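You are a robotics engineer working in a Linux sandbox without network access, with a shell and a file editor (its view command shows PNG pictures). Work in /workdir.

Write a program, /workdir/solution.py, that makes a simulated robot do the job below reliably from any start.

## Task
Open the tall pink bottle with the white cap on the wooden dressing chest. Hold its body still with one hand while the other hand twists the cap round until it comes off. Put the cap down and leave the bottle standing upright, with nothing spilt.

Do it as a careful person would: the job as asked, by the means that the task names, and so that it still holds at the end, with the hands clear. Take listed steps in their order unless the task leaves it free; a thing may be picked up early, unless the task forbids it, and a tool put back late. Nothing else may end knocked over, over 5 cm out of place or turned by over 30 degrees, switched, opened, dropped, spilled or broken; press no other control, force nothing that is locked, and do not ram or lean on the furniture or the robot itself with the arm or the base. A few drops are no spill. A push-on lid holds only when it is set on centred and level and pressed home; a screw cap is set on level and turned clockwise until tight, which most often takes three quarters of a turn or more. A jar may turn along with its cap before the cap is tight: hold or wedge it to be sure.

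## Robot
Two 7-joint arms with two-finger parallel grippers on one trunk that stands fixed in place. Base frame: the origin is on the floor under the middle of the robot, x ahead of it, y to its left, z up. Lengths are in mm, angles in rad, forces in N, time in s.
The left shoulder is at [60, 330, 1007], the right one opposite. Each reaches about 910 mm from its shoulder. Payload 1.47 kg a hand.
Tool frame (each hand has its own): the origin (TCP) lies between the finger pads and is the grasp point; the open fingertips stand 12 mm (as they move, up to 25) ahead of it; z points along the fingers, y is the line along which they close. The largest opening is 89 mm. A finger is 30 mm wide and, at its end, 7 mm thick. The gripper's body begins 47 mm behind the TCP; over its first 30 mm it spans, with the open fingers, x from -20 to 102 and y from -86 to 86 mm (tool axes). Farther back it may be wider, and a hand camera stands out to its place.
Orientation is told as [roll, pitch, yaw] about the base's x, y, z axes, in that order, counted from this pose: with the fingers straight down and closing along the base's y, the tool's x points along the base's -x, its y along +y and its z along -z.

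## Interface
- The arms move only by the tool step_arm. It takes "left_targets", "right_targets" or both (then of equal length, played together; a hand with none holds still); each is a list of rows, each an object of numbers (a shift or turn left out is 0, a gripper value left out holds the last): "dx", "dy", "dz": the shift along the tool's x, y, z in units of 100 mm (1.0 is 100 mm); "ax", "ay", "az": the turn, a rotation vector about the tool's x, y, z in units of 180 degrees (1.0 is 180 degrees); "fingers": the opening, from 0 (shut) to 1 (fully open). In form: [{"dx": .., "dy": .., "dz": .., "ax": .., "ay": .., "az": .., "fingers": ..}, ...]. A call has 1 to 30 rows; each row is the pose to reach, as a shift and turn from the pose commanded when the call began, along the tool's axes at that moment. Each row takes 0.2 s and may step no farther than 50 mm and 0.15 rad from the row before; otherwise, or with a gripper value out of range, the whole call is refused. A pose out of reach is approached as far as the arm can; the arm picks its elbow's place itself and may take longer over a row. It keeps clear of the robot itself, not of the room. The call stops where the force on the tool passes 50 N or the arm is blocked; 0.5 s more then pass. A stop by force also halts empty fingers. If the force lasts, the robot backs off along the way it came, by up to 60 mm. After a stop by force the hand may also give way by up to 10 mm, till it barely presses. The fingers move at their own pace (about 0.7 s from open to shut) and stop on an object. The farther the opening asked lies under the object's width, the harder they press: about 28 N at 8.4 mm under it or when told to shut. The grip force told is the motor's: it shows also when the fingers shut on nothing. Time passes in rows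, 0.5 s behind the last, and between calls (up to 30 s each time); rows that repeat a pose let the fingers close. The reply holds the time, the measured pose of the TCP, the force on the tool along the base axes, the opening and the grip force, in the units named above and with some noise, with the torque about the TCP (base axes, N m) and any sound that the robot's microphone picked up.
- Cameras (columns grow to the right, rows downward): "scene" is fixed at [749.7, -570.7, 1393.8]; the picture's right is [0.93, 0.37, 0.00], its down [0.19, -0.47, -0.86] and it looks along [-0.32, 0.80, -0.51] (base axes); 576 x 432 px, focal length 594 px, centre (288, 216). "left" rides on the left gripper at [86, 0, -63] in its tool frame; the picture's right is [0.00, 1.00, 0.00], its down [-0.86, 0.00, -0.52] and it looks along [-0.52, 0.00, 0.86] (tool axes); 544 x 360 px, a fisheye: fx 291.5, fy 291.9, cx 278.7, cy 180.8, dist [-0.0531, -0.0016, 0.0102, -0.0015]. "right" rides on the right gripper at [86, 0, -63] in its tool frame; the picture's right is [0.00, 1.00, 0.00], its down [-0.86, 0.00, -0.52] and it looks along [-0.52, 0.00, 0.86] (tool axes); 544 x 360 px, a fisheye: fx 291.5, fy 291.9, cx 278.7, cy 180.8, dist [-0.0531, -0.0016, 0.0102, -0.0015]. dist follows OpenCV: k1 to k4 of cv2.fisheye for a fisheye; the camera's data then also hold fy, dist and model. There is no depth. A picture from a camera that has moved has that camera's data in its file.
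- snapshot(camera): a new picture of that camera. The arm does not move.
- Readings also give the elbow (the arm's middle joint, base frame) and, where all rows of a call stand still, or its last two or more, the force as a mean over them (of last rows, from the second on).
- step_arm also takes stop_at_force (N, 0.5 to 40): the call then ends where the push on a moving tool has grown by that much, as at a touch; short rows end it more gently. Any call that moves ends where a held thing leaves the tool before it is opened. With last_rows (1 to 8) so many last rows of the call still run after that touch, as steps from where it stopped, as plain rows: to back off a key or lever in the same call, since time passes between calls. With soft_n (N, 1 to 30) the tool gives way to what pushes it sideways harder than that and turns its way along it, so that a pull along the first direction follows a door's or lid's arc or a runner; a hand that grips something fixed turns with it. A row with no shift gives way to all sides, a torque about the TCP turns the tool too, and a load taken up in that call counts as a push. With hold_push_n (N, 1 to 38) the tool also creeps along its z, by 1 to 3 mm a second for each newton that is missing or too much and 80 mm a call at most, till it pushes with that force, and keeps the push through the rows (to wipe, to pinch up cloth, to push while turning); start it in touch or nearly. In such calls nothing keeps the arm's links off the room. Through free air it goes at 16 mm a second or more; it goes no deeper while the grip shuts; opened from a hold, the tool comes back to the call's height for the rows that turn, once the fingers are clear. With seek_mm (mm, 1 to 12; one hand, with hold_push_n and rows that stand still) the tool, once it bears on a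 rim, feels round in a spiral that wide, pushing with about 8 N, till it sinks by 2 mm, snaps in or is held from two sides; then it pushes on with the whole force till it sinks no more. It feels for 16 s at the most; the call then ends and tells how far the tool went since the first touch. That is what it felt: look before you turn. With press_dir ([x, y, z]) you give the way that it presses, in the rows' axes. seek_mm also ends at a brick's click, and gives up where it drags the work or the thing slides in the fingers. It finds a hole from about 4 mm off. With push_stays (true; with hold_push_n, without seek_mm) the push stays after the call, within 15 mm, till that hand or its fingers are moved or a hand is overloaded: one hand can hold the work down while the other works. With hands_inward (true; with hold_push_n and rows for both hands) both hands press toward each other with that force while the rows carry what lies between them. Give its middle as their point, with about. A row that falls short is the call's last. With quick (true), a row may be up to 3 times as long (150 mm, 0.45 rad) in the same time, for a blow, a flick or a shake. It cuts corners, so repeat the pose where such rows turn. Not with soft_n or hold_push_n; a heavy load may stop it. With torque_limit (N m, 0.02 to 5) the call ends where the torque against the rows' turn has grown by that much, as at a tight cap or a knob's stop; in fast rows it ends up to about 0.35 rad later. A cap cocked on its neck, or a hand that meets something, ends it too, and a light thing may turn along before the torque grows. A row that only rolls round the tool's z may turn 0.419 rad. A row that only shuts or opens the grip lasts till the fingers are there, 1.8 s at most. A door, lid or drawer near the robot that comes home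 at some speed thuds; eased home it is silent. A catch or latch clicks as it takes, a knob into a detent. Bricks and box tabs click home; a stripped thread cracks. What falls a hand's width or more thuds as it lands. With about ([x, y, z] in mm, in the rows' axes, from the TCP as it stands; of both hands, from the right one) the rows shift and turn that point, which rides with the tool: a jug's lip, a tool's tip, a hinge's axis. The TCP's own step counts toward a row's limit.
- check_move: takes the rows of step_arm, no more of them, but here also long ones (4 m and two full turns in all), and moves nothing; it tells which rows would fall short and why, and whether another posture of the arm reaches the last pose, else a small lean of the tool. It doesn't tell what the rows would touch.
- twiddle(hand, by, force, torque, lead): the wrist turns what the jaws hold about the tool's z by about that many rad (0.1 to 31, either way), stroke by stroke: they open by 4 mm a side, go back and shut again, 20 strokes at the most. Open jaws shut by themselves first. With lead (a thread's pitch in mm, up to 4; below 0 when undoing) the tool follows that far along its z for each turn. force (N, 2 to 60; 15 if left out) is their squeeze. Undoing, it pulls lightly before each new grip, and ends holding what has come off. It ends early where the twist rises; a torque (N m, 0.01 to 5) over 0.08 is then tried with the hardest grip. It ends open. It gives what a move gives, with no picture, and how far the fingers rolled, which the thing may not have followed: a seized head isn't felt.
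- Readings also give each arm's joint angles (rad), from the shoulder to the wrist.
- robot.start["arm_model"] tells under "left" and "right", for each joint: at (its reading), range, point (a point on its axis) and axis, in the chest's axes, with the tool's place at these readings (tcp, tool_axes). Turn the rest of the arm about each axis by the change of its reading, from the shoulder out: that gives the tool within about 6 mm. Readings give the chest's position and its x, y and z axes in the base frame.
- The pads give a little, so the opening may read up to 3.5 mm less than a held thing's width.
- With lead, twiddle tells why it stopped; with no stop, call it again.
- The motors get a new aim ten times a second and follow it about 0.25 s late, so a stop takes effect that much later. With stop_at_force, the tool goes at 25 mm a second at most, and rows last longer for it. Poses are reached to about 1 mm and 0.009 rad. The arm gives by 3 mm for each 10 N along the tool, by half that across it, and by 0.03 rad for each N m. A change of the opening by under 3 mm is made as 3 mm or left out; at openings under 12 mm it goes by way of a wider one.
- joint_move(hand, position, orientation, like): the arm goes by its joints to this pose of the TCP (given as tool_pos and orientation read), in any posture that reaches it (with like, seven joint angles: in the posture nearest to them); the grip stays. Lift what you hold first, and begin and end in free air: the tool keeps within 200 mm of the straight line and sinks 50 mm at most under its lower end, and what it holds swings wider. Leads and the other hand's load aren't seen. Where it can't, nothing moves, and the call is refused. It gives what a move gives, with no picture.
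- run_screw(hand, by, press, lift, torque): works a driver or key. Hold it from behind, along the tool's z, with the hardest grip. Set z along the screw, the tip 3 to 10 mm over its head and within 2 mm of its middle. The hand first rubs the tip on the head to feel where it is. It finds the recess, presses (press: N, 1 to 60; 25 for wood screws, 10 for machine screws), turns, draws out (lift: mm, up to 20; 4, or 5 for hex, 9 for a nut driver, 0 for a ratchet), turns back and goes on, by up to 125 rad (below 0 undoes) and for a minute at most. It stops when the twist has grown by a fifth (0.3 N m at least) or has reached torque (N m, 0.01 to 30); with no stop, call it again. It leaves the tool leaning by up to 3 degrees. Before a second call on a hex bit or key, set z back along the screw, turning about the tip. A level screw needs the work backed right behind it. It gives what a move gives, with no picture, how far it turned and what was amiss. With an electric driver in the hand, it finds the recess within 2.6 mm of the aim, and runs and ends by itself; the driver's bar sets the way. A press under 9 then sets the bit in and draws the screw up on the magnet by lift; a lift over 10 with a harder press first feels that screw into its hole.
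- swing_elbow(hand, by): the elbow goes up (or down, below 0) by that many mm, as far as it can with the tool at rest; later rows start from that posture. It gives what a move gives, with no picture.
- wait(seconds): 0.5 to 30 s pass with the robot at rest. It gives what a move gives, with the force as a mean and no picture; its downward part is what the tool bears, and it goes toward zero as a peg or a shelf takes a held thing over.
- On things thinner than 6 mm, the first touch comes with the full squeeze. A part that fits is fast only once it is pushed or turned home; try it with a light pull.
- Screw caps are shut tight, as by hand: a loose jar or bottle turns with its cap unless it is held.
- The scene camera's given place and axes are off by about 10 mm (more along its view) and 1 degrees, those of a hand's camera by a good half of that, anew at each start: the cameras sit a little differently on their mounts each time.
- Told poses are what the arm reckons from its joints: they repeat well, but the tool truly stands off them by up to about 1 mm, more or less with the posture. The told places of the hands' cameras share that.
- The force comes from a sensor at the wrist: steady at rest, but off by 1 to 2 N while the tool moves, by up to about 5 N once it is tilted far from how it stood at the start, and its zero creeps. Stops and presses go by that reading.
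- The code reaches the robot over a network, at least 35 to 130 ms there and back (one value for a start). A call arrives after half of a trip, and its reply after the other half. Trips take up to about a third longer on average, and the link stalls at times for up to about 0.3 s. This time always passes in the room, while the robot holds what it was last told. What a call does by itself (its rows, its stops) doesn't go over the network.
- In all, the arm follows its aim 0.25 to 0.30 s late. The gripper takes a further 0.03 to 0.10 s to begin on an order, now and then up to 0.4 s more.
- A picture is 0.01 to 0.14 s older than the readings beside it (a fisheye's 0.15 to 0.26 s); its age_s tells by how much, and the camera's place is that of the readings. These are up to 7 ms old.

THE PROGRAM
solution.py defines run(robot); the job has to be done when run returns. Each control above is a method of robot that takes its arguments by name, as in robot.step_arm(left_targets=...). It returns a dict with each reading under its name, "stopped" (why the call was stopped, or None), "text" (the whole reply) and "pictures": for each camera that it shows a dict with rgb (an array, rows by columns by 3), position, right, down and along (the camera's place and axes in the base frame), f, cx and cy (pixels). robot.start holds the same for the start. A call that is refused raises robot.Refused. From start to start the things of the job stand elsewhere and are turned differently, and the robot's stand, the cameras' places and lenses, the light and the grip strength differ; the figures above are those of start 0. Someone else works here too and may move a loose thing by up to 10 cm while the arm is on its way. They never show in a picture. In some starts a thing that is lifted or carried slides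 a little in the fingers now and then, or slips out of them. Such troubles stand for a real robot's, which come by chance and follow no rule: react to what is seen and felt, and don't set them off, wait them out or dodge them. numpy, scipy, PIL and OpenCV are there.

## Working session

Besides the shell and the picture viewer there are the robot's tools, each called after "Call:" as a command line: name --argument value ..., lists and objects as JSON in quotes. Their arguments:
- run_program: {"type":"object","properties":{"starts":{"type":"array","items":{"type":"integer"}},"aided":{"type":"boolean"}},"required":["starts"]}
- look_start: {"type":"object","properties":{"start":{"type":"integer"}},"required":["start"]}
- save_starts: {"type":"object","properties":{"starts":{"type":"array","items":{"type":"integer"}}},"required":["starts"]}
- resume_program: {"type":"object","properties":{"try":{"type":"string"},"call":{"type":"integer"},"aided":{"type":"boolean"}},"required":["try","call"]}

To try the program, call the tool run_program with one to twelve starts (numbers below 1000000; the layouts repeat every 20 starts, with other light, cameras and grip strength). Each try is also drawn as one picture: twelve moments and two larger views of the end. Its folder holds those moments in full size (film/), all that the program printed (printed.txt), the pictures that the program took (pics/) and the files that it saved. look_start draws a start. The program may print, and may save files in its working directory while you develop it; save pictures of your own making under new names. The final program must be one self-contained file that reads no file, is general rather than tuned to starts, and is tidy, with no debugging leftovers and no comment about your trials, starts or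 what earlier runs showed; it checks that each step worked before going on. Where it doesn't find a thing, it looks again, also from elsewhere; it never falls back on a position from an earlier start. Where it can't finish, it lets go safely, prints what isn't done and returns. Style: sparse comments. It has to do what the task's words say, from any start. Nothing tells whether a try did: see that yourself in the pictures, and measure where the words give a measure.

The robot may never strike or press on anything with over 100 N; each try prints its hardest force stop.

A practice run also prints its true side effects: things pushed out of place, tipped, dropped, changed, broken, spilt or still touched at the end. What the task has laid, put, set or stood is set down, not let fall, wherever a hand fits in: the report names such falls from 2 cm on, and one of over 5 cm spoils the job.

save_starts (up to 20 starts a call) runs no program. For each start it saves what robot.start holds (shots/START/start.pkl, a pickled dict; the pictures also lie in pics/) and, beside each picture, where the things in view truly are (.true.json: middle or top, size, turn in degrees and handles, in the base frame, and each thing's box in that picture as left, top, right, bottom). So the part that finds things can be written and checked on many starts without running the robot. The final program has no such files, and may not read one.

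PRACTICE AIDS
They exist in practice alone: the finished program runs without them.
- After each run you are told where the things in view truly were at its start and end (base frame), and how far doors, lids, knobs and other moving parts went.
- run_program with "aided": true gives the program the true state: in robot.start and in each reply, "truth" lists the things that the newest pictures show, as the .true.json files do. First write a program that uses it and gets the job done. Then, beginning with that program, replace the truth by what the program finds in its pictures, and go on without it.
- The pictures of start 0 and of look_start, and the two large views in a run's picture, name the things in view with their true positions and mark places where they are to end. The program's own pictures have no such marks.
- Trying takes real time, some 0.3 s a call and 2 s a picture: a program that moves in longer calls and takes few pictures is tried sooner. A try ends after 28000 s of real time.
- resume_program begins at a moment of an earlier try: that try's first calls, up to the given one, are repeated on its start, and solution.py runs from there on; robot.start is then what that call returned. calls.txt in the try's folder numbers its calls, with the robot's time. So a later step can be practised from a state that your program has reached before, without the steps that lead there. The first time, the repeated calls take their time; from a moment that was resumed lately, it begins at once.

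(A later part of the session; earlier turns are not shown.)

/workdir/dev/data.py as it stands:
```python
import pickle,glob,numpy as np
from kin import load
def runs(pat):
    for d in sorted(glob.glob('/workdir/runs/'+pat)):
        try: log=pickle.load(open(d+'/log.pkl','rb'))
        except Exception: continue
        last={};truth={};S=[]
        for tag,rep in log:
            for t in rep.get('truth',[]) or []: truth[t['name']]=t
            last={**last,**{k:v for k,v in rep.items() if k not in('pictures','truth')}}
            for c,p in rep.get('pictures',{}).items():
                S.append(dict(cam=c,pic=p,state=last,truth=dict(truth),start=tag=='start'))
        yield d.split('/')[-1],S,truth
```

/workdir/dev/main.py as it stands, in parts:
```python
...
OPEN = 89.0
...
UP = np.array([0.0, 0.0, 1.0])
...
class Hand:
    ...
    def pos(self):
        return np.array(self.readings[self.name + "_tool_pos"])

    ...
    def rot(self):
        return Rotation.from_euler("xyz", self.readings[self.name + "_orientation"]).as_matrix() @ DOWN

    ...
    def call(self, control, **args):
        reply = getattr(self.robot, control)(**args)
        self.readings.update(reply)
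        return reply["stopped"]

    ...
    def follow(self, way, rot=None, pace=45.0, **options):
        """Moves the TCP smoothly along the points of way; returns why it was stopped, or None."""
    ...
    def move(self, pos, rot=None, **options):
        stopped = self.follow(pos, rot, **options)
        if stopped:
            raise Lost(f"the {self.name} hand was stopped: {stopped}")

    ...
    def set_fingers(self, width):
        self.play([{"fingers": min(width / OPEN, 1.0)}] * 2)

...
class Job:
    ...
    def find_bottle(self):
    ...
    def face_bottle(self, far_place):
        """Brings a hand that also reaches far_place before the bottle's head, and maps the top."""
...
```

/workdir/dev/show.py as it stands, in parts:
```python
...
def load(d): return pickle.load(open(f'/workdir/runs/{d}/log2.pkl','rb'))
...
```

```bash
cd /workdir/dev && cat wrap.py show.py views.py t9.py; ls /workdir /workdir/runs
```

```text
_run = run


class _Spy:
    def __init__(s, r):
        s._r = r; s.start = r.start; s.Refused = r.Refused; s.log = [('start', {}, r.start)]

    def __getattr__(s, n):
        def f(**k):
            try:
                rep = getattr(s._r, n)(**k)
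            except s._r.Refused as e:
                s.log.append((n, k, {'refused': str(e)})); raise
            s.log.append((n, k, rep)); return rep
        return f


def run(robot):
    import pickle
    spy = _Spy(robot); notes = []
    G = globals()
    def tap(owner, name):
        old = owner[name] if isinstance(owner, dict) else getattr(owner, name)
        def new(*a, **k):
            out = old(*a, **k); notes.append((len(spy.log), name, out)); return out
        if isinstance(owner, dict): owner[name] = new
        else: setattr(owner, name, new)
    for n in ('fit_bottle',): tap(G, n)
    for n in ('way_to', 'cap_place'): tap(Top, n)
    try:
        _run(spy)
    finally:
        pickle.dump((spy.log, notes), open('log2.pkl', 'wb'))
import pickle,sys,numpy as np
np.set_printoptions(precision=1,suppress=True,linewidth=200)
def load(d): return pickle.load(open(f'/workdir/runs/{d}/log2.pkl','rb'))
if __name__=='__main__':
    log,notes=load(sys.argv[1]);a=int(sys.argv[2]) if len(sys.argv)>2 else 0;b=int(sys.argv[3]) if len(sys.argv)>3 else 999
    T={}
    for i,(n,k,r) in enumerate(log):
        for t in r.get('truth',[]) or []:T[t['name']]=t
        if not a<=i<=b or n=='wait':continue
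        h='left' if 'left_targets' in k or k.get('hand')=='left' or k.get('camera')=='left' else 'right'
        if 'refused' in r:print(i,n,'REFUSED',r['refused']);continue
        if n in('snapshot','start'):
            bt=T.get('rose water bottle',{});print(i,n,h,bt.get('centre'),bt.get('tilt'),T.get('rose water bottle cap',{}).get('centre'),[o for j,m,o in notes if j==i+1 and m=='fit_bottle'],[o for j,m,o in notes if j==i+1 and m=='cap_place'] or '');continue
        print(i,n[:5],h[0],len(k.get(h+'_targets',[])),'t%.0f'%r['t'],np.array(r[h+'_tool_pos']),'w',r[h+'_width'],'g%.0f'%r[h+'_grasp_force'],'F',np.array(r[h+'_contact_force']),'q',np.array(r[h+'_joint angles']),(r['stopped'] or '')[:110],r.get('fingers rolled',''),r.get('strokes',''),r.get('sound',''))
from main import *
from show import load
def tp(st,h): return np.array(st[h+'_tool_pos']),Rotation.from_euler('xyz',st[h+'_orientation']).as_matrix()@DOWN
def views(d):
    log,notes=load(d);st=dict(log[0][2]);T={t['name']:t for t in st.get('truth',[])};out={};W={}
    M={h:Mount(st['pictures'][h],*tp(st,h),st[h+'_width']) for h in('left','right')}
    for i,(n,k,r) in enumerate(log):
        for t in r.get('truth',[]) or []:T[t['name']]=t
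        if n!='snapshot':st.update(r);continue
        h=k['camera']
        if h=='scene':continue
        pic=r['pictures'][h];p,R=tp(st,h)
        if p[2]>1190:M[h].refine(pic)
        v=View(pic,p+R@M[h].pos,R@M[h].axes,W.get(h));W[h]=v.wood_tone
        v.hand=h;v.tcp=p;v.truth=dict(T);out[i]=v
    return out
from main import *
from data import runs
from PIL import Image
import time,kin
np.set_printoptions(precision=1,suppress=True,linewidth=170)
assert np.allclose(aim(.3,.7),kin.pose(.3,.7))
def tp(st,h): return np.array(st[h+'_tool_pos']),Rotation.from_euler('xyz',st[h+'_orientation']).as_matrix()@DOWN
def draw(top,foot,way=None,hd=None,cap=None,ch=None,name=''):
    im=np.dstack([top.taken*200,(top.inset(FLOOR_PLAN)>0)*60,(top.inset(FLOOR_PLAN)>0)*60]).astype('u1')
    im=cv2.resize(im,None,fx=2,fy=2,interpolation=0)
    P=lambda p:(int((p[1]+560)/2+1),int((p[0]-400)/2+1))
    cv2.circle(im,P(foot),11,(255,255,0));w=foot
    if way is not None:
        cv2.polylines(im,[np.array([P(p) for p in way])],False,(255,255,0));w=way[-1];cv2.circle(im,P(w),11,(255,0,255))
    if hd is not None:
        for d in Top.HOLDER:cv2.circle(im,P(w[:2]+turn(hd*UP)[:2,:2]@d[:2]),int(d[2]/2),(0,160,255))
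    if cap is not None:
        for d in Top.TWISTER_LOW:cv2.circle(im,P(cap[:2]+turn(ch*UP)[:2,:2]@d[:2]),int(d[2]/2),(0,255,0))
    im=im[::-1,::-1].copy();cv2.putText(im,name,(5,15),0,.5,(255,255,255));return im
if __name__=='__main__':
  ims=[]
  for name,S,truth in runs('003_*'):
    M={};V=[];W={};t0=time.time()
    S=[s for s in S if s['cam']!='scene'][:5]
    for k,s in enumerate(S):
        h=s['cam'];p,R=tp(s['state'],h)
        if h not in M:M[h]=Mount(s['pic'],p,R,s['state'][h+'_width']);continue
        if k<4:M[h].refine(s['pic'])
        v=View(s['pic'],p+R@M[h].pos,R@M[h].axes,W.get(h));W[h]=v.wood_tone;V.append(v)
    own=View(s['pic'],v.pos,v.axes).wood_tone
    c=np.r_[truth['rose water bottle']['centre'][:2],800.]
    f=search_bottle(V[:2]);f2=confirm_bottle(V[2],f,10);top=Top(V,f2)
    way=None;gap=0;w=f2
    if not top.suits(f2):way,gap=top.plan_carry(f2);w=np.r_[way[-1],800]
    hd,room=top.holder_heading(w);H=.4+np.linspace(2.6,-2.6,21);cap,k,cg=top.plan_cap(w,hd,H)
    print(name[4:],f-c,f2-c,(own-v.wood_tone)*100,top.front-[truth['comb']['centre'][0]-65,0],'gap %.0f'%gap,w,'%.0f %.0f'%(np.degrees(hd),room),cap,cg,'%.1fs'%(time.time()-t0))
    ims.append(draw(top,f2,way,hd,cap,H[k],name))
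  Image.fromarray(np.vstack([np.hstack(ims[i:i+3]) for i in range(0,12,3)])).save('../pics/a.png')
/workdir:
dev
pics
runs
shots
solution.py
start0

/workdir/runs:
002_start13
003_start20
003_start23
003_start26
003_start27
003_start28
003_start29
003_start31
003_start32
003_start34
003_start35
003_start38
003_start39
004_start20
005_start40
005_start49
006_start48
006_start51
006_start55
006_start60
```

```bash
cd /workdir/dev && sed -n 348,378p main.py; python3 show.py 006_start55
```

```text
    @staticmethod
    def gap(free, places, heading, discs):
        offsets = discs[:, :2] @ turn(heading * UP)[:2, :2].T
        return (free[cell_of(places[..., None, :2] + offsets)] - discs[:, 2]).min(-1)

    def holder_heading(self, places):
        """The best way in for the holding hand at each place, and the room that it has there."""
        headings = np.radians([-25, -35, -15, -45])
        gaps = np.array([np.minimum(self.gap(self.free, places, h, self.HOLDER), 15) for h in headings])
        return headings[gaps.argmax(0)], gaps.max(0)

    def suits(self, foot):
        return 18 < self.inset(foot) < 100 and reach("right", foot) < UPRIGHT_REACH and self.holder_heading(foot)[1] > 6

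    def explore(self):
        """For each cell, the effort of carrying the bottle there, and the cell before it on that way."""
        gap = self.free - BODY_R
        cost = (1 + 30 * ramp(gap, 30, 0) ** 3 + 60 * (gap < 2) + 30 * (self.inset(FLOOR_PLAN) < 45)).ravel()
        nodes = np.arange(cost.size).reshape(gap.shape)
        pairs = [(nodes[1:], nodes[:-1]), (nodes[:, 1:], nodes[:, :-1]),
                 (nodes[1:, 1:], nodes[:-1, :-1]), (nodes[1:, :-1], nodes[:-1, 1:])]
        a, b = (np.concatenate([ends.ravel() for ends in side]) for side in zip(*pairs))
        length = apart(FLOOR_PLAN.reshape(-1, 2)[a], FLOOR_PLAN.reshape(-1, 2)[b])
        graph = sparse.csr_matrix((length * (cost[a] + cost[b]) / 2, (a, b)), (cost.size, cost.size))
        effort, previous = dijkstra(graph, False, nodes[cell_of(self.foot)], True)
        return effort.reshape(gap.shape), previous

    def way_to(self, goal):
        """A smooth way for the bottle, and whether it is free all along."""
        nodes = [np.ravel_multi_index(cell_of(goal), self.free.shape)]
0 start right [701.0, 147.0, 864.0] 0 [701.0, 147.0, 923.0] [] 
1 joint r 0 t4 [ 560.1 -190.3 1210.1] w 88.8 g0 F [-0.2  0.8  0.5] q [ 0.3 -0.2  0.   1.8 -0.2  1.1  0.4]    
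2 joint l 0 t8 [ 560.1  149.6 1210.2] w 88.8 g0 F [-0.1 -0.3  0.2] q [ 0.4 -0.2  0.   1.7 -0.2  1.1  0.5]    
4 snapshot right [701.0, 147.0, 864.0] 0 [701.0, 147.0, 923.0] [] 
6 snapshot left [701.0, 147.0, 864.0] 0 [701.0, 147.0, 923.0] [array([701.1, 146.6, 800.8])] 
7 step_ r 11 t14 [ 640.7   99.6 1006.1] w 88.8 g0 F [0.4 0.6 0.4] q [ 0.5  0.4  0.2  1.7 -0.3  0.2  0.2]    
9 snapshot right [701.0, 147.0, 864.0] 0 [701.0, 147.0, 923.0] [array([699.7, 147.1, 800.7])] 
10 step_ r 6 t17 [674.  128.2 960.2] w 88.8 g0 F [-0.4  0.9  0.5] q [ 0.5  0.6  0.1  1.6 -0.3  0.2  0.2]    
12 snapshot right [701.0, 147.0, 864.0] 0 [701.0, 147.0, 923.0] [array([700.5, 147.3, 799. ])] 
13 step_ r 7 t21 [700.5 147.4 927.7] w 88.8 g0 F [-0.1  0.8  0.7] q [ 0.5  0.8  0.1  1.4 -0.3  0.2  0.2]    
14 step_ r 2 t22 [700.5 147.2 927.8] w 31.2 g28 F [0.  0.8 0.5] q [ 0.5  0.8  0.1  1.4 -0.3  0.2  0.2]    
15 step_ r 3 t24 [700.7 147.  942.8] w 31.2 g28 F [0.1 0.3 3. ] q [ 0.5  0.8  0.1  1.4 -0.3  0.2  0.2]    
16 step_ r 20 t29 [644.6 -77.9 942.9] w 31.2 g28 F [0.8 1.5 3.9] q [-0.4  0.4  0.8  2.2 -0.2 -0.  -0.2]    
17 step_ r 11 t30 [644.3 -78.4 942.8] w 31.2 g28 F [0.2 1.6 1.1] q [-0.4  0.4  0.8  2.2 -0.2 -0.  -0.2] stopped in row 3 (right hand): the force on the tool changed by as much as was asked; the commanded pose now l   
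18 step_ r 2 t32 [644.2 -79.5 943.7] w 88.8 g0 F [0.  0.9 0.4] q [-0.4  0.4  0.8  2.2 -0.2 -0.  -0.2]    
19 step_ r 7 t34 [ 581.5 -125.  1021.4] w 88.8 g0 F [-0.3  0.9  0.4] q [-1.6  0.3  1.9  2.4 -0.1  0.1 -0.2]    
21 snapshot right [644.0, -79.0, 864.0] 0 [644.0, -79.0, 923.0] [array([643.8, -78.5, 798.3])] 
22 step_ r 3 t37 [ 581.5 -125.1 1050. ] w 88.8 g0 F [-0.2  0.9  0.5] q [-1.7  0.3  2.   2.3 -0.2  0.2 -0.2]    
23 joint r 0 t40 [ 660.  -326.  1080.1] w 88.8 g0 F [ 0.  -0.3 -0.3] q [-0.1  0.5  0.1  1.1 -0.   1.6  0. ]    
24 step_ l 11 t43 [ 555.8  -37.2 1029.8] w 88.8 g0 F [0.2 0.2 0.1] q [-0.   0.1  0.7  2.3 -2.8  0.9  2.8]    
25 step_ l 8 t45 [554.1 -36.6 860.4] w 88.8 g0 F [-0.3 -0.2  0.4] q [ 0.1  0.6  0.6  2.3 -3.   1.3  2.8]    
27 snapshot left [644.0, -79.0, 864.0] 0 [644.0, -79.0, 923.0] [array([643.5, -79.4, 800.7])] 
28 step_ l 12 t51 [636.7 -76.4 862.6] w 88.8 g0 F [0.  0.  0.5] q [ 0.1  0.8  0.6  2.  -3.   1.2  2.7]    
30 snapshot left [644.0, -79.0, 864.0] 0 [644.0, -79.0, 923.0] [array([644.8, -79.8, 799.8])] 
31 step_ l 2 t54 [636.5 -76.4 862.6] w 45.3 g28 F [0.1 0.4 0.3] q [ 0.1  0.8  0.6  2.  -3.   1.2  2.7]    
33 snapshot left [644.0, -80.0, 864.0] 0 [644.0, -80.0, 923.0] [array([644.3, -80.6, 799.9])] 
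34 step_ r 8 t57 [644.  -80.4 999.2] w 88.8 g0 F [ 0.1 -0.3  0.2] q [ 0.3  0.6  0.2  1.1 -0.1  1.4  0.1]    
36 snapshot right [644.0, -80.0, 864.0] 0 [644.0, -80.0, 923.0] [array([643.1, -80. , 799.8])] 
37 step_ r 2 t59 [643.9 -80.7 999.3] w 51.6 g0 F [ 0.1 -0.1  0.3] q [ 0.3  0.6  0.2  1.1 -0.1  1.4  0.1]    
38 step_ r 9 t62 [643.7 -80.4 937.6] w 51.6 g0 F [-0.1 -0.4  0.3] q [ 0.2  0.6  0.2  1.3 -0.1  1.2  0.1]    
39 step_ r 2 t64 [643.5 -80.2 937.8] w 30.9 g28 F [-0.2  0.1  0.4] q [ 0.2  0.6  0.2  1.3 -0.1  1.2  0.1]    
40 twidd r 0 t87 [644.1 -80.4 946.8] w 30.9 g28 F [-0.3  0.1  0. ] q [-0.   0.7  0.7  1.3 -0.4  1.3 -2.7] it has come off its thread and is still held -6.109 3 
41 step_ r 8 t89 [643.9 -80.3 972.2] w 30.9 g28 F [-0.4 -0.2 -0.2] q [-0.   0.7  0.7  1.2 -0.4  1.4 -2.7]    
42 step_ r 1 t90 [643.9 -80.2 972.8] w 30.9 g28 F [-0.3  0.1 -0.1] q [-0.   0.7  0.7  1.2 -0.4  1.4 -2.6]    
43 step_ r 9 t92 [ 632.  -248.6  972.6] w 30.9 g28 F [-0.3  0.1  0.2] q [-0.4  0.4  0.7  1.5 -0.3  1.3 -2.9]    
44 step_ r 8 t95 [ 632.9 -247.1  843.6] w 30.9 g28 F [-0.1 -0.1  0.3] q [-0.4  0.6  0.6  1.7 -0.4  1.  -2.8]    
45 step_ r 13 t97 [ 632.9 -247.6  824.8] w 30.9 g27 F [-0.5 -0.1  0.4] q [-0.4  0.6  0.6  1.7 -0.4  0.9 -2.8] stopped in row 10 (right hand): the force on the tool changed by as much as was asked; the commanded pose now    
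46 step_ r 2 t98 [ 633.  -247.6  824.7] w 47.1 g0 F [-0.5  0.3  0.1] q [-0.4  0.6  0.6  1.7 -0.4  0.9 -2.8]    
47 step_ r 8 t101 [ 632.8 -247.4  974.5] w 47.1 g0 F [ 0.  -0.2  0.1] q [-0.4  0.4  0.7  1.5 -0.3  1.3 -2.9]    
49 snapshot right [644.0, -80.0, 864.0] 0 [634.0, -248.0, 808.0] [] 
50 step_ r 2 t103 [ 632.7 -247.5  974.6] w 88.8 g0 F [-0.1  0.   0.1] q [-0.4  0.4  0.7  1.5 -0.3  1.3 -2.9]    
51 step_ l 2 t104 [636.9 -77.2 863.6] w 88.8 g0 F [0.2 0.1 0.1] q [ 0.2  0.8  0.6  2.  -3.   1.2  2.7]    
52 step_ l 8 t107 [536.3 -30.5 862.6] w 88.8 g0 F [ 0.  -0.2  0.1] q [ 0.1  0.6  0.6  2.4 -2.9  1.4  2.8]    
53 step_ r 4 t108 [ 632.4 -247.5 1050.2] w 88.8 g0 F [ 0.4 -0.1 -0.2] q [-0.4  0.4  0.7  1.3 -0.3  1.5 -2.9]    
54 joint r 0 t112 [ 559.9 -190.5 1210.2] w 88.8 g0 F [0.  0.7 0.3] q [ 0.3 -0.2  0.1  1.8 -0.2  1.1  0.4]    
55 step_ l 7 t114 [ 536.7  -30.8 1051.1] w 88.8 g0 F [0.2 0.  0.3] q [-0.  -0.   0.8  2.3 -2.7  0.8  2.8]    
56 joint l 0 t118 [ 560.2  149.6 1210.3] w 88.8 g0 F [ 0.3 -0.3 -0.1] q [ 0.2 -0.2  0.2  1.7 -0.2  1.1  0.5]    
58 snapshot right [644.0, -80.0, 864.0] 0 [634.0, -248.0, 808.0] [] 
60 snapshot left [644.0, -80.0, 864.0] 0 [634.0, -248.0, 808.0] [array([644.2, -79.7, 796. ])] 
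61 step_ r 8 t123 [ 582.3 -125.4 1011. ] w 88.8 g0 F [-0.1  1.   0.6] q [ 0.7 -0.1 -0.3  2.3  0.8  0.2 -1. ]    
63 snapshot right [644.0, -80.0, 864.0] 0 [634.0, -248.0, 808.0] [array([643.4, -79.5, 793.4])] 
64 step_ r 6 t126 [ 615.9 -100.7  962.5] w 88.8 g0 F [-0.2  0.4  0.8] q [ 0.7  0.1 -0.3  2.2  1.2  0.2 -1.3]    
66 snapshot right [644.0, -80.0, 864.0] 0 [634.0, -248.0, 808.0] [array([644.1, -79.4, 789.8])] 
67 step_ r 7 t130 [641.9 -81.7 927.4] w 88.8 g0 F [-0.1  0.9  1.1] q [ 0.7  0.3 -0.3  2.   1.4  0.2 -1.4]    
68 step_ r 2 t132 [642.6 -80.5 931.3] w 27.6 g27 F [0.7 1.7 5.3] q [ 0.7  0.3 -0.3  2.   1.4  0.2 -1.5]    
69 step_ r 3 t133 [641.9 -81.4 940.9] w 25.5 g28 F [-0.4  0.9 -0.5] q [ 0.7  0.3 -0.3  2.   1.3  0.2 -1.4]    
70 step_ r 21 t138 [698.6 145.7 941.4] w 25.5 g28 F [-0.3  0.7 -0.4] q [ 1.   0.8 -0.5  1.3  0.8  0.3 -0.5]    
71 step_ r 11 t140 [699.  145.9 941.1] w 25.5 g28 F [-0.3  0.8  1.2] q [ 1.   0.8 -0.5  1.3  0.8  0.3 -0.5] stopped in row 4 (right hand): the force on the tool changed by as much as was asked; the commanded pose now l   
72 step_ r 2 t141 [698.9 145.9 940.9] w 88.5 g0 F [-0.3  0.9  0.9] q [ 1.   0.8 -0.5  1.3  0.8  0.3 -0.5]    
73 step_ r 7 t143 [ 635.8   99.1 1018.6] w 88.5 g0 F [-0.6  1.   0.7] q [ 1.2  0.5 -0.6  1.7  0.7  0.3 -0.5]    
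75 snapshot right [681.0, 119.0, 864.0] 0 [634.0, -248.0, 808.0] [] 
76 step_ r 3 t145 [ 635.6   99.2 1050.2] w 88.5 g0 F [0.  0.9 1. ] q [ 1.2  0.5 -0.7  1.7  0.6  0.4 -0.4]    
77 joint r 0 t147 [ 559.9 -190.8 1209.8] w 88.5 g0 F [-0.4  0.8  0.4] q [ 0.3 -0.2  0.   1.8 -0.2  1.1  0.4]    
78 joint l 0 t148 [ 560.2  150.  1210. ] w 88.8 g0 F [ 0.5  0.1 -0.1] q [ 0.2 -0.2  0.2  1.7 -0.2  1.1  0.5]    
80 snapshot right [681.0, 119.0, 864.0] 0 [634.0, -248.0, 808.0] [] 
82 snapshot left [681.0, 119.0, 864.0] 0 [634.0, -248.0, 808.0] [array([680.9, 119.2, 797.3])] 
83 step_ r 10 t153 [ 618.3   72.3 1011.8] w 88.5 g0 F [-0.1  0.5  0.7] q [ 0.4  0.3  0.2  1.9 -0.2  0.2  0.1]    
85 snapshot right [681.0, 119.0, 864.0] 0 [634.0, -248.0, 808.0] [array([680.3, 119.3, 795.3])] 
86 step_ r 6 t157 [652.8  98.1 965. ] w 88.5 g0 F [0.1 1.  0.9] q [ 0.5  0.5  0.1  1.7 -0.2  0.1  0.2]    
88 snapshot right [681.0, 119.0, 864.0] 0 [634.0, -248.0, 808.0] [array([681.4, 120.3, 796.3])] 
89 step_ r 7 t160 [678.9 119.1 933.8] w 88.5 g0 F [-0.2  0.8  0.6] q [ 0.5  0.7  0.1  1.6 -0.2  0.1  0.2]    
90 step_ r 2 t162 [679.3 119.  935. ] w 25.5 g28 F [0.3 0.9 3.1] q [ 0.5  0.7  0.1  1.6 -0.2  0.1  0.2]    
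91 step_ r 3 t164 [678.6 118.9 948.8] w 25.5 g28 F [-0.3  1.8  3.2] q [ 0.5  0.6  0.1  1.6 -0.2  0.2  0.2]    
92 step_ r 6 t166 [700.  143.3 949.4] w 25.5 g28 F [-0.1 -0.6  4.7] q [ 0.5  0.7  0.1  1.4 -0.2  0.2  0.2]    
93 step_ r 11 t167 [700.1 143.8 949.4] w 25.5 g28 F [-0.4  0.   2.1] q [ 0.6  0.7  0.1  1.4 -0.2  0.2  0.2] stopped in row 4 (right hand): the force on the tool changed by as much as was asked; the commanded pose now l   
94 step_ r 2 t169 [698.6 146.1 950.9] w 88.8 g0 F [-0.3  0.9  0.9] q [ 0.5  0.7  0.1  1.4 -0.2  0.2  0.1]    
95 step_ r 7 t171 [ 635.6   98.7 1027.9] w 88.8 g0 F [0.  0.4 0.9] q [ 0.5  0.4  0.2  1.7 -0.2  0.3  0.1]    
97 snapshot right [693.0, 135.0, 864.0] 0 [634.0, -248.0, 808.0] [array([692. , 135.8, 800.6])] 
```

```bash
cd /workdir/dev && python3 show.py 006_start51 0 30; cat ../runs/006_start51/printed.txt; ls ../runs/006_start51 ../runs/006_start51/pics | head -60
```

```text
0 start right [685.0, -76.0, 864.0] 0 [685.0, -76.0, 923.0] [] 
1 joint r 0 t4 [ 560. -190. 1210.] w 88.9 g0 F [-0.2 -0.2  0.2] q [ 0.4 -0.2 -0.   1.8 -0.2  1.1  0.4]    
2 joint l 0 t8 [ 560.4  149.6 1210.1] w 88.9 g0 F [0.2 0.3 0. ] q [ 0.3 -0.2  0.2  1.7 -0.2  1.1  0.5]    
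4 snapshot right [685.0, -76.0, 864.0] 0 [685.0, -76.0, 923.0] [] 
6 snapshot left [685.0, -76.0, 864.0] 0 [685.0, -76.0, 923.0] [array([685.7, -76.3, 799. ])] 
7 step_ r 8 t13 [ 614.  -106.6 1004.9] w 88.9 g0 F [0.1 0.  0.7] q [ 0.4  0.  -0.   2.3 -0.   0.   0. ]    
9 snapshot right [685.0, -76.0, 864.0] 0 [685.0, -76.0, 923.0] [array([684.3, -76.6, 799.1])] 
10 step_ r 4 t16 [ 614.5 -106.5 1049.7] w 88.9 g0 F [ 0.2 -0.1 -0.1] q [ 0.4 -0.  -0.   2.2 -0.   0.2  0. ]    
11 joint r 0 t18 [ 560.3 -190.3 1210.2] w 88.9 g0 F [0.2 0.  0.5] q [ 0.3 -0.2  0.   1.8 -0.2  1.1  0.4]    
12 joint l 0 t19 [ 560.1  149.7 1210.1] w 88.9 g0 F [0.3 0.4 0.2] q [ 0.3 -0.2  0.2  1.7 -0.2  1.1  0.5]    
14 snapshot right [685.0, -76.0, 864.0] 0 [685.0, -76.0, 923.0] [] 
16 snapshot left [685.0, -76.0, 864.0] 0 [685.0, -76.0, 923.0] [array([685.4, -75.9, 799.9])] 
17 step_ r 8 t24 [ 613.8 -105.4 1005.6] w 88.9 g0 F [0.  0.  0.4] q [ 0.4  0.  -0.   2.3 -0.1  0.1  0. ]    
19 snapshot right [685.0, -76.0, 864.0] 0 [685.0, -76.0, 923.0] [array([684.5, -76.8, 799.5])] 
20 step_ r 3 t26 [ 613.  -105.1 1050.3] w 88.9 g0 F [-0.1 -0.1  0.4] q [ 0.4 -0.  -0.   2.2 -0.   0.2  0. ]    
21 joint r 0 t28 [ 559.1 -190.4 1209.9] w 88.9 g0 F [-0.1 -0.1  0.5] q [ 0.3 -0.2  0.   1.8 -0.2  1.1  0.4]    
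22 joint l 0 t29 [ 560.1  149.7 1210.1] w 88.9 g0 F [0.5 0.2 0.1] q [ 0.3 -0.2  0.2  1.7 -0.2  1.1  0.5]    
24 snapshot right [685.0, -76.0, 864.0] 0 [685.0, -76.0, 923.0] [] 
26 snapshot left [685.0, -76.0, 864.0] 0 [685.0, -76.0, 923.0] [array([685.7, -76. , 798.8])] 
27 step_ r 8 t34 [ 614.1 -105.1 1005. ] w 88.9 g0 F [ 0.  -0.1  0.6] q [ 0.4  0.   0.   2.3 -0.   0.1  0. ]    
29 snapshot right [685.0, -76.0, 864.0] 0 [685.0, -76.0, 923.0] [array([684.2, -76.7, 799.1])] 
30 step_ r 3 t37 [ 614.3 -105.3 1050. ] w 88.9 g0 F [0.  0.  0.1] q [ 0.4 -0.   0.   2.2 -0.   0.2  0. ]    
Looking again: there is no free place to work at.
Looking again: there is no free place to work at.
Looking again: there is no free place to work at.
Looking again: there is no free place to work at.
Looking again: there is no free place to work at.
Looking again: there is no free place to work at.
Looking again: there is no free place to work at.
Gave up: it failed too often. Not done: hold the bottle, twist the cap off, put the cap down, leave the bottle standing in its place.
../runs/006_start51:
calls.txt
film
film.png
log2.pkl
pics
printed.txt
solution.py

../runs/006_start51/pics:
000_left.json
000_left.png
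000_right.json
000_right.png
000_scene.json
000_scene.png
005_right.json
005_right.png
007_left.json
007_left.png
011_right.json
011_right.png
017_right.json
017_right.png
019_left.json
019_left.png
023_right.json
023_right.png
029_right.json
029_right.png
031_left.json
031_left.png
035_right.json
035_right.png
041_right.json
041_right.png
043_left.json
043_left.png
047_right.json
047_right.png
053_right.json
053_right.png
055_left.json
055_left.png
059_right.json
059_right.png
065_right.json
065_right.png
067_left.json
067_left.png
071_right.json
071_right.png
077_right.json
077_right.png
079_left.json
079_left.png
083_right.json
083_right.png
```

```bash
cd /workdir/dev && for r in 005_start40 005_start49 006_start60 006_start48; do echo == $r; python3 show.py $r 12 21 | cut -c1-150; done; cat ../runs/006_start55/printed.txt; sed -n 15,22p ../runs/006_start55/calls.txt | cut -c1-400; python3 -c "
from show import load
log,n=load('006_start55')
for i in (15,16,17,69,70,71,91,92,93): print(i,log[i][2]['text'][:900].replace('\n',' | '));print()
"
```

```text
== 005_start40
12 snapshot right [730.0, 28.0, 864.0] 0 [730.0, 28.0, 923.0] [array([730.5,  27. , 799.5])] 
13 step_ r 7 t20 [730.8  26.9 927.3] w 88.8 g0 F [-0.7 -0.7  1.3] q [ 0.4  0.7  0.1  1.6 -0.1  0.1  0.1]    
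14 step_ r 2 t22 [730.9  27.1 928.6] w 30.7 g28 F [-0.4 -0.2  3.7] q [ 0.4  0.6  0.1  1.6 -0.1  0.1  0.1]    
15 step_ r 3 t23 [730.8  26.2 941.7] w 30.7 g28 F [-0.5 -0.7 -0.5] q [ 0.4  0.6  0.1  1.6 -0.1  0.1  0.1]    
16 step_ r 14 t27 [572.2  20.3 940.8] w 30.7 g27 F [-0.6 -0.7 -0.2] q [ 1.   0.3 -0.5  2.2 -0.3 -0.1  0.4]    
17 step_ r 11 t29 [572.4  20.6 928.6] w 30.7 g28 F [-0.4 -0.5  1. ] q [ 1.   0.3 -0.5  2.2 -0.3 -0.1  0.4] stopped in row 8 (right hand): the force on
18 step_ r 2 t30 [572.4  20.6 928.7] w 88.8 g0 F [-0.6 -0.7  1.4] q [ 1.   0.3 -0.5  2.2 -0.3 -0.1  0.4]    
19 step_ r 7 t32 [ 503.   -16.9 1005.5] w 88.8 g0 F [-0.6 -0.6  1.2] q [ 1.7 -0.3 -1.1  2.3 -1.2  0.3  1.1]    
21 snapshot right [570.0, 21.0, 864.0] 0 [570.0, 21.0, 923.0] [array([570.4,  19.7, 798.7])] 
== 005_start49
12 snapshot right [809.0, -66.0, 864.0] 0 [809.0, -66.0, 923.0] [array([809.2, -66.4, 798.4])] 
13 step_ r 7 t20 [809.6 -66.5 926.7] w 88.8 g0 F [0.3 0.4 0.1] q [ 0.3  0.8  0.   1.4 -0.1  0.2  0.1]    
14 step_ r 2 t22 [809.4 -66.3 926.8] w 31.2 g28 F [0.4 0.6 1. ] q [ 0.3  0.8  0.   1.4 -0.1  0.2  0.1]    
15 step_ r 3 t23 [809.4 -66.5 940.2] w 31.2 g28 F [ 0.1  0.5 -1.8] q [ 0.3  0.8  0.   1.4 -0.1  0.2  0.1]    
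16 step_ r 16 t27 [643.7 -12.8 940.5] w 31.2 g28 F [ 0.5  0.5 -1.9] q [ 0.9  0.4 -0.4  2.  -0.3 -0.   0.5]    
17 step_ r 11 t29 [644.4 -12.2 927.4] w 31.2 g28 F [ 0.2  0.7 -0.2] q [ 0.9  0.4 -0.4  2.  -0.2 -0.1  0.5] stopped in row 8 (right hand): the force on
18 step_ r 2 t31 [644.4 -12.3 927.4] w 88.5 g0 F [ 0.   0.3 -0.2] q [ 0.9  0.4 -0.4  2.  -0.2 -0.1  0.5]    
19 step_ r 7 t33 [ 570.1  -38.3 1004.7] w 88.5 g0 F [ 0.2  0.5 -0.2] q [ 1.4  0.  -0.9  2.2 -0.7  0.1  0.8]    
21 snapshot right [644.0, -12.0, 864.0] 0 [644.0, -12.0, 923.0] [array([643.4, -13.3, 798.8])] 
== 006_start60
12 snapshot right [730.0, 28.0, 864.0] 0 [730.0, 28.0, 923.0] [array([730. ,  28.5, 798.7])] 
13 step_ r 7 t20 [730.3  28.2 926.7] w 88.8 g0 F [-0.4 -0.9 -1. ] q [ 0.4  0.7  0.1  1.6 -0.2  0.1  0.1]    
14 step_ r 2 t22 [730.3  28.2 927.9] w 30.8 g28 F [ 0.3 -0.3  1.5] q [ 0.4  0.7  0.1  1.6 -0.2  0.1  0.1]    
15 step_ r 3 t23 [730.2  27.7 940.6] w 30.8 g28 F [-0.2 -0.9 -2.6] q [ 0.4  0.6  0.1  1.6 -0.2  0.1  0.1]    
16 step_ r 14 t27 [571.6  19.9 940.4] w 30.8 g28 F [-0.2 -0.9 -2.8] q [ 1.   0.3 -0.5  2.2 -0.3 -0.1  0.4]    
17 step_ r 11 t29 [572.   21.1 928. ] w 30.8 g28 F [-0.4 -0.8 -0.9] q [ 1.   0.3 -0.5  2.2 -0.3 -0.1  0.4] stopped in row 8 (right hand): the force on
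18 step_ r 2 t30 [572.2  20.9 927.8] w 88.8 g0 F [-0.3 -0.9 -1.1] q [ 1.   0.3 -0.5  2.2 -0.3 -0.1  0.4]    
19 step_ r 7 t32 [ 503.6  -16.3 1005.4] w 88.8 g0 F [-0.5 -0.9 -1.4] q [ 1.6 -0.2 -1.1  2.4 -1.1  0.2  1. ]    
21 snapshot right [570.0, 21.0, 864.0] 0 [570.0, 21.0, 923.0] [array([571.2,  21.4, 798. ])] 
== 006_start48
12 snapshot right [742.0, -63.0, 864.0] 0 [742.0, -63.0, 923.0] [array([742.5, -62.5, 798.8])] 
13 step_ r 7 t21 [742.1 -62.7 927.7] w 88.7 g0 F [ 1.1  0.7 -0.3] q [ 0.3  0.6  0.   1.8 -0.1  0.   0.1]    
14 step_ r 2 t22 [742.4 -62.6 928.8] w 30.8 g28 F [1.9 0.4 2.1] q [ 0.3  0.6  0.   1.8 -0.1  0.   0.1]    
15 step_ r 3 t24 [742.  -63.  940.7] w 30.8 g28 F [ 1.3  0.7 -1.9] q [ 0.3  0.5  0.   1.7 -0.1  0.1  0.1]    
16 step_ r 18 t28 [544.2 -87.4 941.7] w 30.8 g28 F [ 1.1  0.5 -2. ] q [ 2.   0.1 -1.4  2.5  0.3 -0.2 -0.1]    
17 step_ r 11 t30 [544.7 -87.6 928.4] w 30.8 g28 F [ 1.7  0.5 -1.1] q [ 1.6  0.1 -1.1  2.5  0.2 -0.2 -0. ] stopped in row 8 (right hand): the force on
18 step_ r 2 t31 [544.8 -87.5 928.4] w 88.4 g0 F [ 1.5  0.5 -0.5] q [ 1.6  0.1 -1.1  2.5  0.2 -0.2 -0. ]    
19 step_ r 7 t33 [ 472.3 -116.1 1006.6] w 88.4 g0 F [ 1.4  0.6 -0.6] q [ 2.8  0.6 -2.2  2.6  1.1  0.3 -0.7]    
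21 snapshot right [543.0, -88.0, 864.0] 0 [543.0, -88.0, 923.0] [array([544.1, -87.9, 798.1])] 
Looking again: the bottle is not where it was.
Done: the cap is off and put down, and the bottle stands upright in its place.
15 24.4 s step_arm
16 29.0 s step_arm
17 30.2 s step_arm
18 32.4 s step_arm
19 34.4 s step_arm
20 35.5 s wait
21 35.5 s snapshot
22 36.7 s step_arm
15 t: 24.4 | left_tool_pos: [560.1, 150.1, 1210.2] | left_orientation: [0.004, 0.542, -3.14] | left_contact_force: [0.0, 0.0, 0.0] | left_torque: [0.02, 0.05, 0.01] | left_width: 88.8 | left_grasp_force: 0.1 | left_joint angles: [0.386, -0.161, 0.037, 1.717, -0.232, 1.093, 0.48] | left_elbow: [64.1, 325.9, 1305.0] | right_tool_pos: [700.7, 147.0, 942.8] | right_orientation: [0.003, 0.787, -2.508] | right_contact_force: [0.1, 0.3, 3.0] | right_torque: [-0.1, 0.07, -0.06] | right_width: 31.2 | right_grasp_force: 27.5 | right_joint angles: [0.522, 0.77, 0.143, 1.37, -0.302, 0.229, 0.218] | right_elbow: [265.0, -203.0, 1181.1] | right joints allow a turn about the tool's z of: [3.665, -3.665] | chest position: [-0.2, 0.0, 1007.0] | chest axes: [[1.0, 0.0, 0.0001], [0.0, 1.0, 0.0], [-0.0001, 0.0, 1.0]]

16 t: 29.0 | left_tool_pos: [560.0, 150.2, 1210.2] | left_orientation: [0.004, 0.542, -3.14] | left_contact_force: [0.1, 0.0, 0.1] | left_torque: [0.02, 0.06, 0.01] | left_width: 88.8 | left_grasp_force: 0.1 | left_joint angles: [0.386, -0.161, 0.037, 1.717, -0.232, 1.093, 0.48] | left_elbow: [64.1, 325.9, 1305.0] | right_tool_pos: [644.6, -77.9, 942.9] | right_orientation: [0.003, 0.791, -2.507] | right_contact_force: [0.8, 1.5, 3.9] | right_torque: [-0.03, 0.04, -0.08] | right_width: 31.2 | right_grasp_force: 28.2 | right_joint angles: [-0.377, 0.377, 0.766, 2.155, -0.188, -0.044, -0.19] | right_elbow: [206.0, -348.9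, 1265.8] | right joints allow a turn about the tool's z of: [4.363, -3.665] | chest position: [-0.2, 0.0, 1007.0] | chest axes: [[1.0, 0.0, 0.0001], [0.0, 1.0, 0.0], [-0.0001, 0.0, 1.0]]

17 t: 30.2 | left_tool_pos: [560.1, 150.2, 1210.1] | left_orientation: [0.004, 0.542, -3.14] | left_contact_force: [0.2, -0.1, 0.1] | left_torque: [0.03, 0.07, 0.01] | left_width: 88.8 | left_grasp_force: 0.1 | left_joint angles: [0.386, -0.161, 0.037, 1.717, -0.232, 1.093, 0.48] | left_elbow: [64.1, 325.9, 1305.0] | right_tool_pos: [644.3, -78.4, 942.8] | right_orientation: [0.004, 0.786, -2.508] | right_contact_force: [0.2, 1.6, 1.1] | right_torque: [-0.09, 0.01, -0.12] | right_width: 31.2 | right_grasp_force: 27.9 | right_joint angles: [-0.379, 0.374, 0.77, 2.154, -0.187, -0.037, -0.19] | right_elbow: [206.0, -348.9, 1265.8] | right joints allow a turn about the tool's z of: [4.363, -3.665] | chest position: [-0.1, 0.0, 1007.0] | chest axes: [[1.0, 0.0, 0.0], [0.0, 1.0, 0.0], [0.0, 0.0, 1.0]] | stopped in row 3 (right hand): the force on the tool changed by as much as was asked; the commanded pose now lies on the row's line, a

69 t: 133.4 | left_tool_pos: [560.4, 149.9, 1209.9] | left_orientation: [0.002, 0.546, 3.14] | left_contact_force: [0.1, -0.2, 0.1] | left_torque: [0.04, 0.05, 0.01] | left_width: 88.8 | left_grasp_force: 0.0 | left_joint angles: [0.246, -0.164, 0.161, 1.723, -0.206, 1.082, 0.461] | left_elbow: [61.1, 321.1, 1304.8] | right_tool_pos: [641.9, -81.4, 940.9] | right_orientation: [-0.003, 0.786, -2.506] | right_contact_force: [-0.4, 0.9, -0.5] | right_torque: [-0.14, 0.04, -0.11] | right_width: 25.5 | right_grasp_force: 27.8 | right_joint angles: [0.733, 0.281, -0.291, 2.03, 1.292, 0.197, -1.36] | right_elbow: [167.0, -254.1, 1273.9] | right joints allow a turn about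 the tool's z of: [4.363, -1.745] | chest position: [-0.1, 0.0, 1007.0] | chest axes: [[1.0, 0.0, 0.0], [0.0, 1.0, 0.0], [0.0, 0.0, 1.0]]

70 t: 138.2 | left_tool_pos: [560.3, 150.1, 1209.9] | left_orientation: [0.002, 0.546, 3.14] | left_contact_force: [0.2, 0.0, 0.0] | left_torque: [0.02, 0.06, 0.0] | left_width: 88.8 | left_grasp_force: 0.0 | left_joint angles: [0.246, -0.166, 0.161, 1.724, -0.206, 1.082, 0.461] | left_elbow: [61.1, 321.1, 1304.8] | right_tool_pos: [698.6, 145.7, 941.4] | right_orientation: [-0.003, 0.786, -2.506] | right_contact_force: [-0.3, 0.7, -0.4] | right_torque: [-0.11, 0.05, -0.09] | right_width: 25.5 | right_grasp_force: 27.5 | right_joint angles: [1.025, 0.838, -0.51, 1.333, 0.845, 0.328, -0.529] | right_elbow: [211.1, -131.1, 1168.8] | right joints allow a turn about the tool's z of: [3.665, -3.665] | chest position: [-0.1, 0.0, 1007.0] | chest axes: [[1.0, 0.0, 0.0], [0.0, 1.0, 0.0], [0.0, 0.0, 1.0]]

71 t: 139.6 | left_tool_pos: [560.2, 150.0, 1209.9] | left_orientation: [0.002, 0.546, 3.14] | left_contact_force: [0.2, -0.3, 0.0] | left_torque: [0.06, 0.06, 0.02] | left_width: 88.8 | left_grasp_force: 0.0 | left_joint angles: [0.246, -0.166, 0.161, 1.724, -0.206, 1.082, 0.461] | left_elbow: [61.1, 321.1, 1304.8] | right_tool_pos: [699.0, 145.9, 941.1] | right_orientation: [-0.003, 0.787, -2.506] | right_contact_force: [-0.3, 0.8, 1.2] | right_torque: [-0.11, 0.01, -0.1] | right_width: 25.5 | right_grasp_force: 27.9 | right_joint angles: [1.021, 0.838, -0.508, 1.332, 0.843, 0.326, -0.529] | right_elbow: [211.9, -131.0, 1169.1] | right joints allow a turn about the tool's z of: [3.665, -3.665] | chest position: [-0.1, 0.0, 1007.0] | chest axes: [[1.0, 0.0, 0.0], [0.0, 1.0, 0.0], [0.0, 0.0, 1.0]] | stopped in row 4 (right hand): the force on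 the tool changed by as much as was asked; the commanded pose now lies on the row's line,

91 t: 163.9 | left_tool_pos: [560.2, 150.1, 1210.0] | left_orientation: [0.002, 0.546, 3.14] | left_contact_force: [0.3, 0.2, -0.1] | left_torque: [-0.01, 0.06, -0.01] | left_width: 88.8 | left_grasp_force: 0.1 | left_joint angles: [0.246, -0.166, 0.161, 1.724, -0.206, 1.082, 0.461] | left_elbow: [61.1, 321.1, 1304.8] | right_tool_pos: [678.6, 118.9, 948.8] | right_orientation: [-0.005, 0.785, -2.508] | right_contact_force: [-0.3, 1.8, 3.2] | right_torque: [-0.06, 0.09, -0.1] | right_width: 25.5 | right_grasp_force: 28.1 | right_joint angles: [0.51, 0.637, 0.126, 1.574, -0.222, 0.152, 0.152] | right_elbow: [245.9, -218.9, 1211.0] | right joints allow a turn about the tool's z of: [3.84, -3.84] | chest position: [-0.1, 0.0, 1007.0] | chest axes: [[1.0, 0.0, 0.0], [0.0, 1.0, 0.0], [0.0, 0.0, 1.0]]

92 t: 165.7 | left_tool_pos: [560.1, 150.0, 1210.0] | left_orientation: [0.002, 0.546, 3.14] | left_contact_force: [0.3, 0.1, -0.1] | left_torque: [0.01, 0.06, 0.0] | left_width: 88.8 | left_grasp_force: 0.0 | left_joint angles: [0.246, -0.166, 0.161, 1.724, -0.206, 1.082, 0.461] | left_elbow: [61.1, 321.1, 1304.8] | right_tool_pos: [700.0, 143.3, 949.4] | right_orientation: [0.007, 0.783, -2.505] | right_contact_force: [-0.1, -0.6, 4.7] | right_torque: [-0.28, -0.07, -0.11] | right_width: 25.5 | right_grasp_force: 28.4 | right_joint angles: [0.548, 0.747, 0.106, 1.382, -0.225, 0.236, 0.161] | right_elbow: [260.0, -201.0, 1185.8] | right joints allow a turn about the tool's z of: [3.665, -3.665] | chest position: [-0.2, 0.0, 1007.0] | chest axes: [[1.0, 0.0, 0.0001], [0.0, 1.0, 0.0001], [-0.0001, -0.0001, 1.0]]

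93 t: 167.0 | left_tool_pos: [560.2, 150.0, 1210.0] | left_orientation: [0.002, 0.546, 3.14] | left_contact_force: [0.3, 0.1, 0.0] | left_torque: [0.0, 0.07, 0.0] | left_width: 88.8 | left_grasp_force: 0.1 | left_joint angles: [0.246, -0.166, 0.161, 1.724, -0.206, 1.082, 0.461] | left_elbow: [61.1, 321.1, 1304.8] | right_tool_pos: [700.1, 143.8, 949.4] | right_orientation: [0.009, 0.785, -2.504] | right_contact_force: [-0.4, 0.0, 2.1] | right_torque: [-0.15, -0.04, -0.1] | right_width: 25.5 | right_grasp_force: 27.9 | right_joint angles: [0.552, 0.747, 0.101, 1.384, -0.227, 0.23, 0.164] | right_elbow: [258.9, -200.9, 1186.1] | right joints allow a turn about the tool's z of: [3.665, -3.665] | chest position: [-0.1, 0.0, 1007.0] | chest axes: [[1.0, 0.0, 0.0], [0.0, 1.0, 0.0], [0.0, 0.0, 1.0]] | stopped in row 4 (right hand): the force on the tool changed by as much as was asked; the commanded pose now lies on the row's line, as f
```

View /workdir/runs/006_start55/film.png

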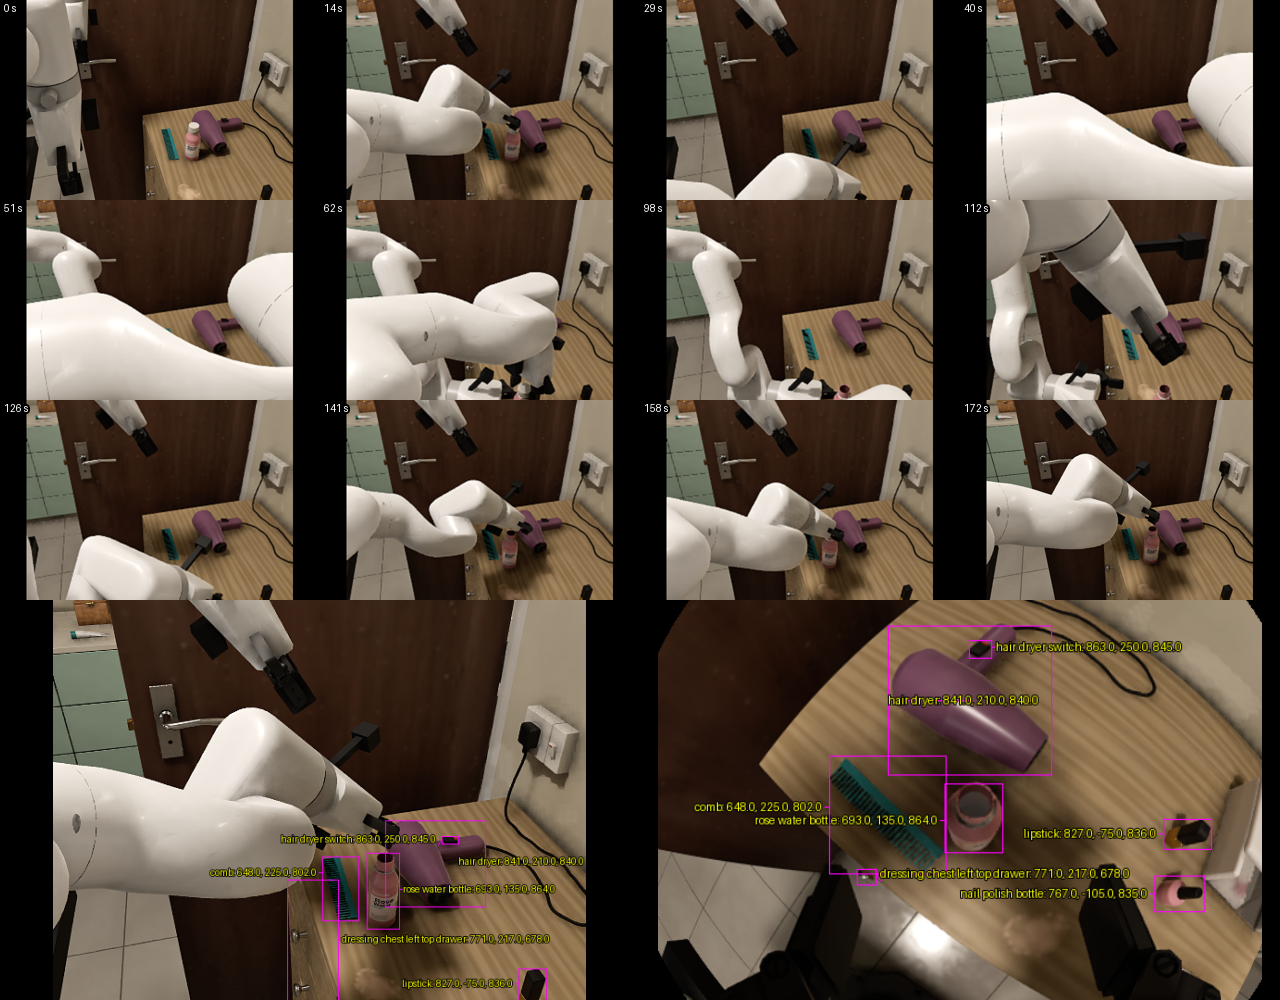

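```bash
cd /workdir/dev && cat > exp1.py <<'EOF'


def run(robot):
    job = Job(robot)
    job.find_bottle()
    hand = job.face_bottle(job.foot)
    def tell(tag):
        hand.call("wait", seconds=0.5)
        F = np.array(hand.readings["right_contact_force"])
        r = robot.snapshot(camera="right")
        t = {x["name"]: x for x in r["truth"]}.get("rose water bottle", {})
        print(tag, np.round(hand.pos), "w", hand.width, "F", F, "rel", np.round(np.array(t.get("centre", [0, 0, 0])) - hand.pos), t.get("tilt"))
        return t
    for k in range(4):
        grip = 128 * UP
        hand.move(job.foot + grip - 45 * hand.rot[:, 2], pace=20)
        t = tell("pre")
        job.foot = np.r_[t["centre"][:2], 800]
        hand.move(job.foot + grip, pace=10, stop_at_force=8)
        hand.set_fingers(0)
        print(hand.follow(hand.pos + 35 * UP, pace=15))
        tell("lift")
        for j in range(2):
            print(hand.follow(hand.pos + [0, -70 * (-1) ** k, 0], pace=14))
            tell("carry")
        hand.follow(hand.pos - 45 * UP, pace=3.0, stop_at_force=3.0)
        tell("down")
        hand.set_fingers(OPEN)
        job.foot = np.r_[hand.pos[:2], 800]
EOF
cat main.py exp1.py wrap.py > ../solution.py
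```

```text
(no output)
```

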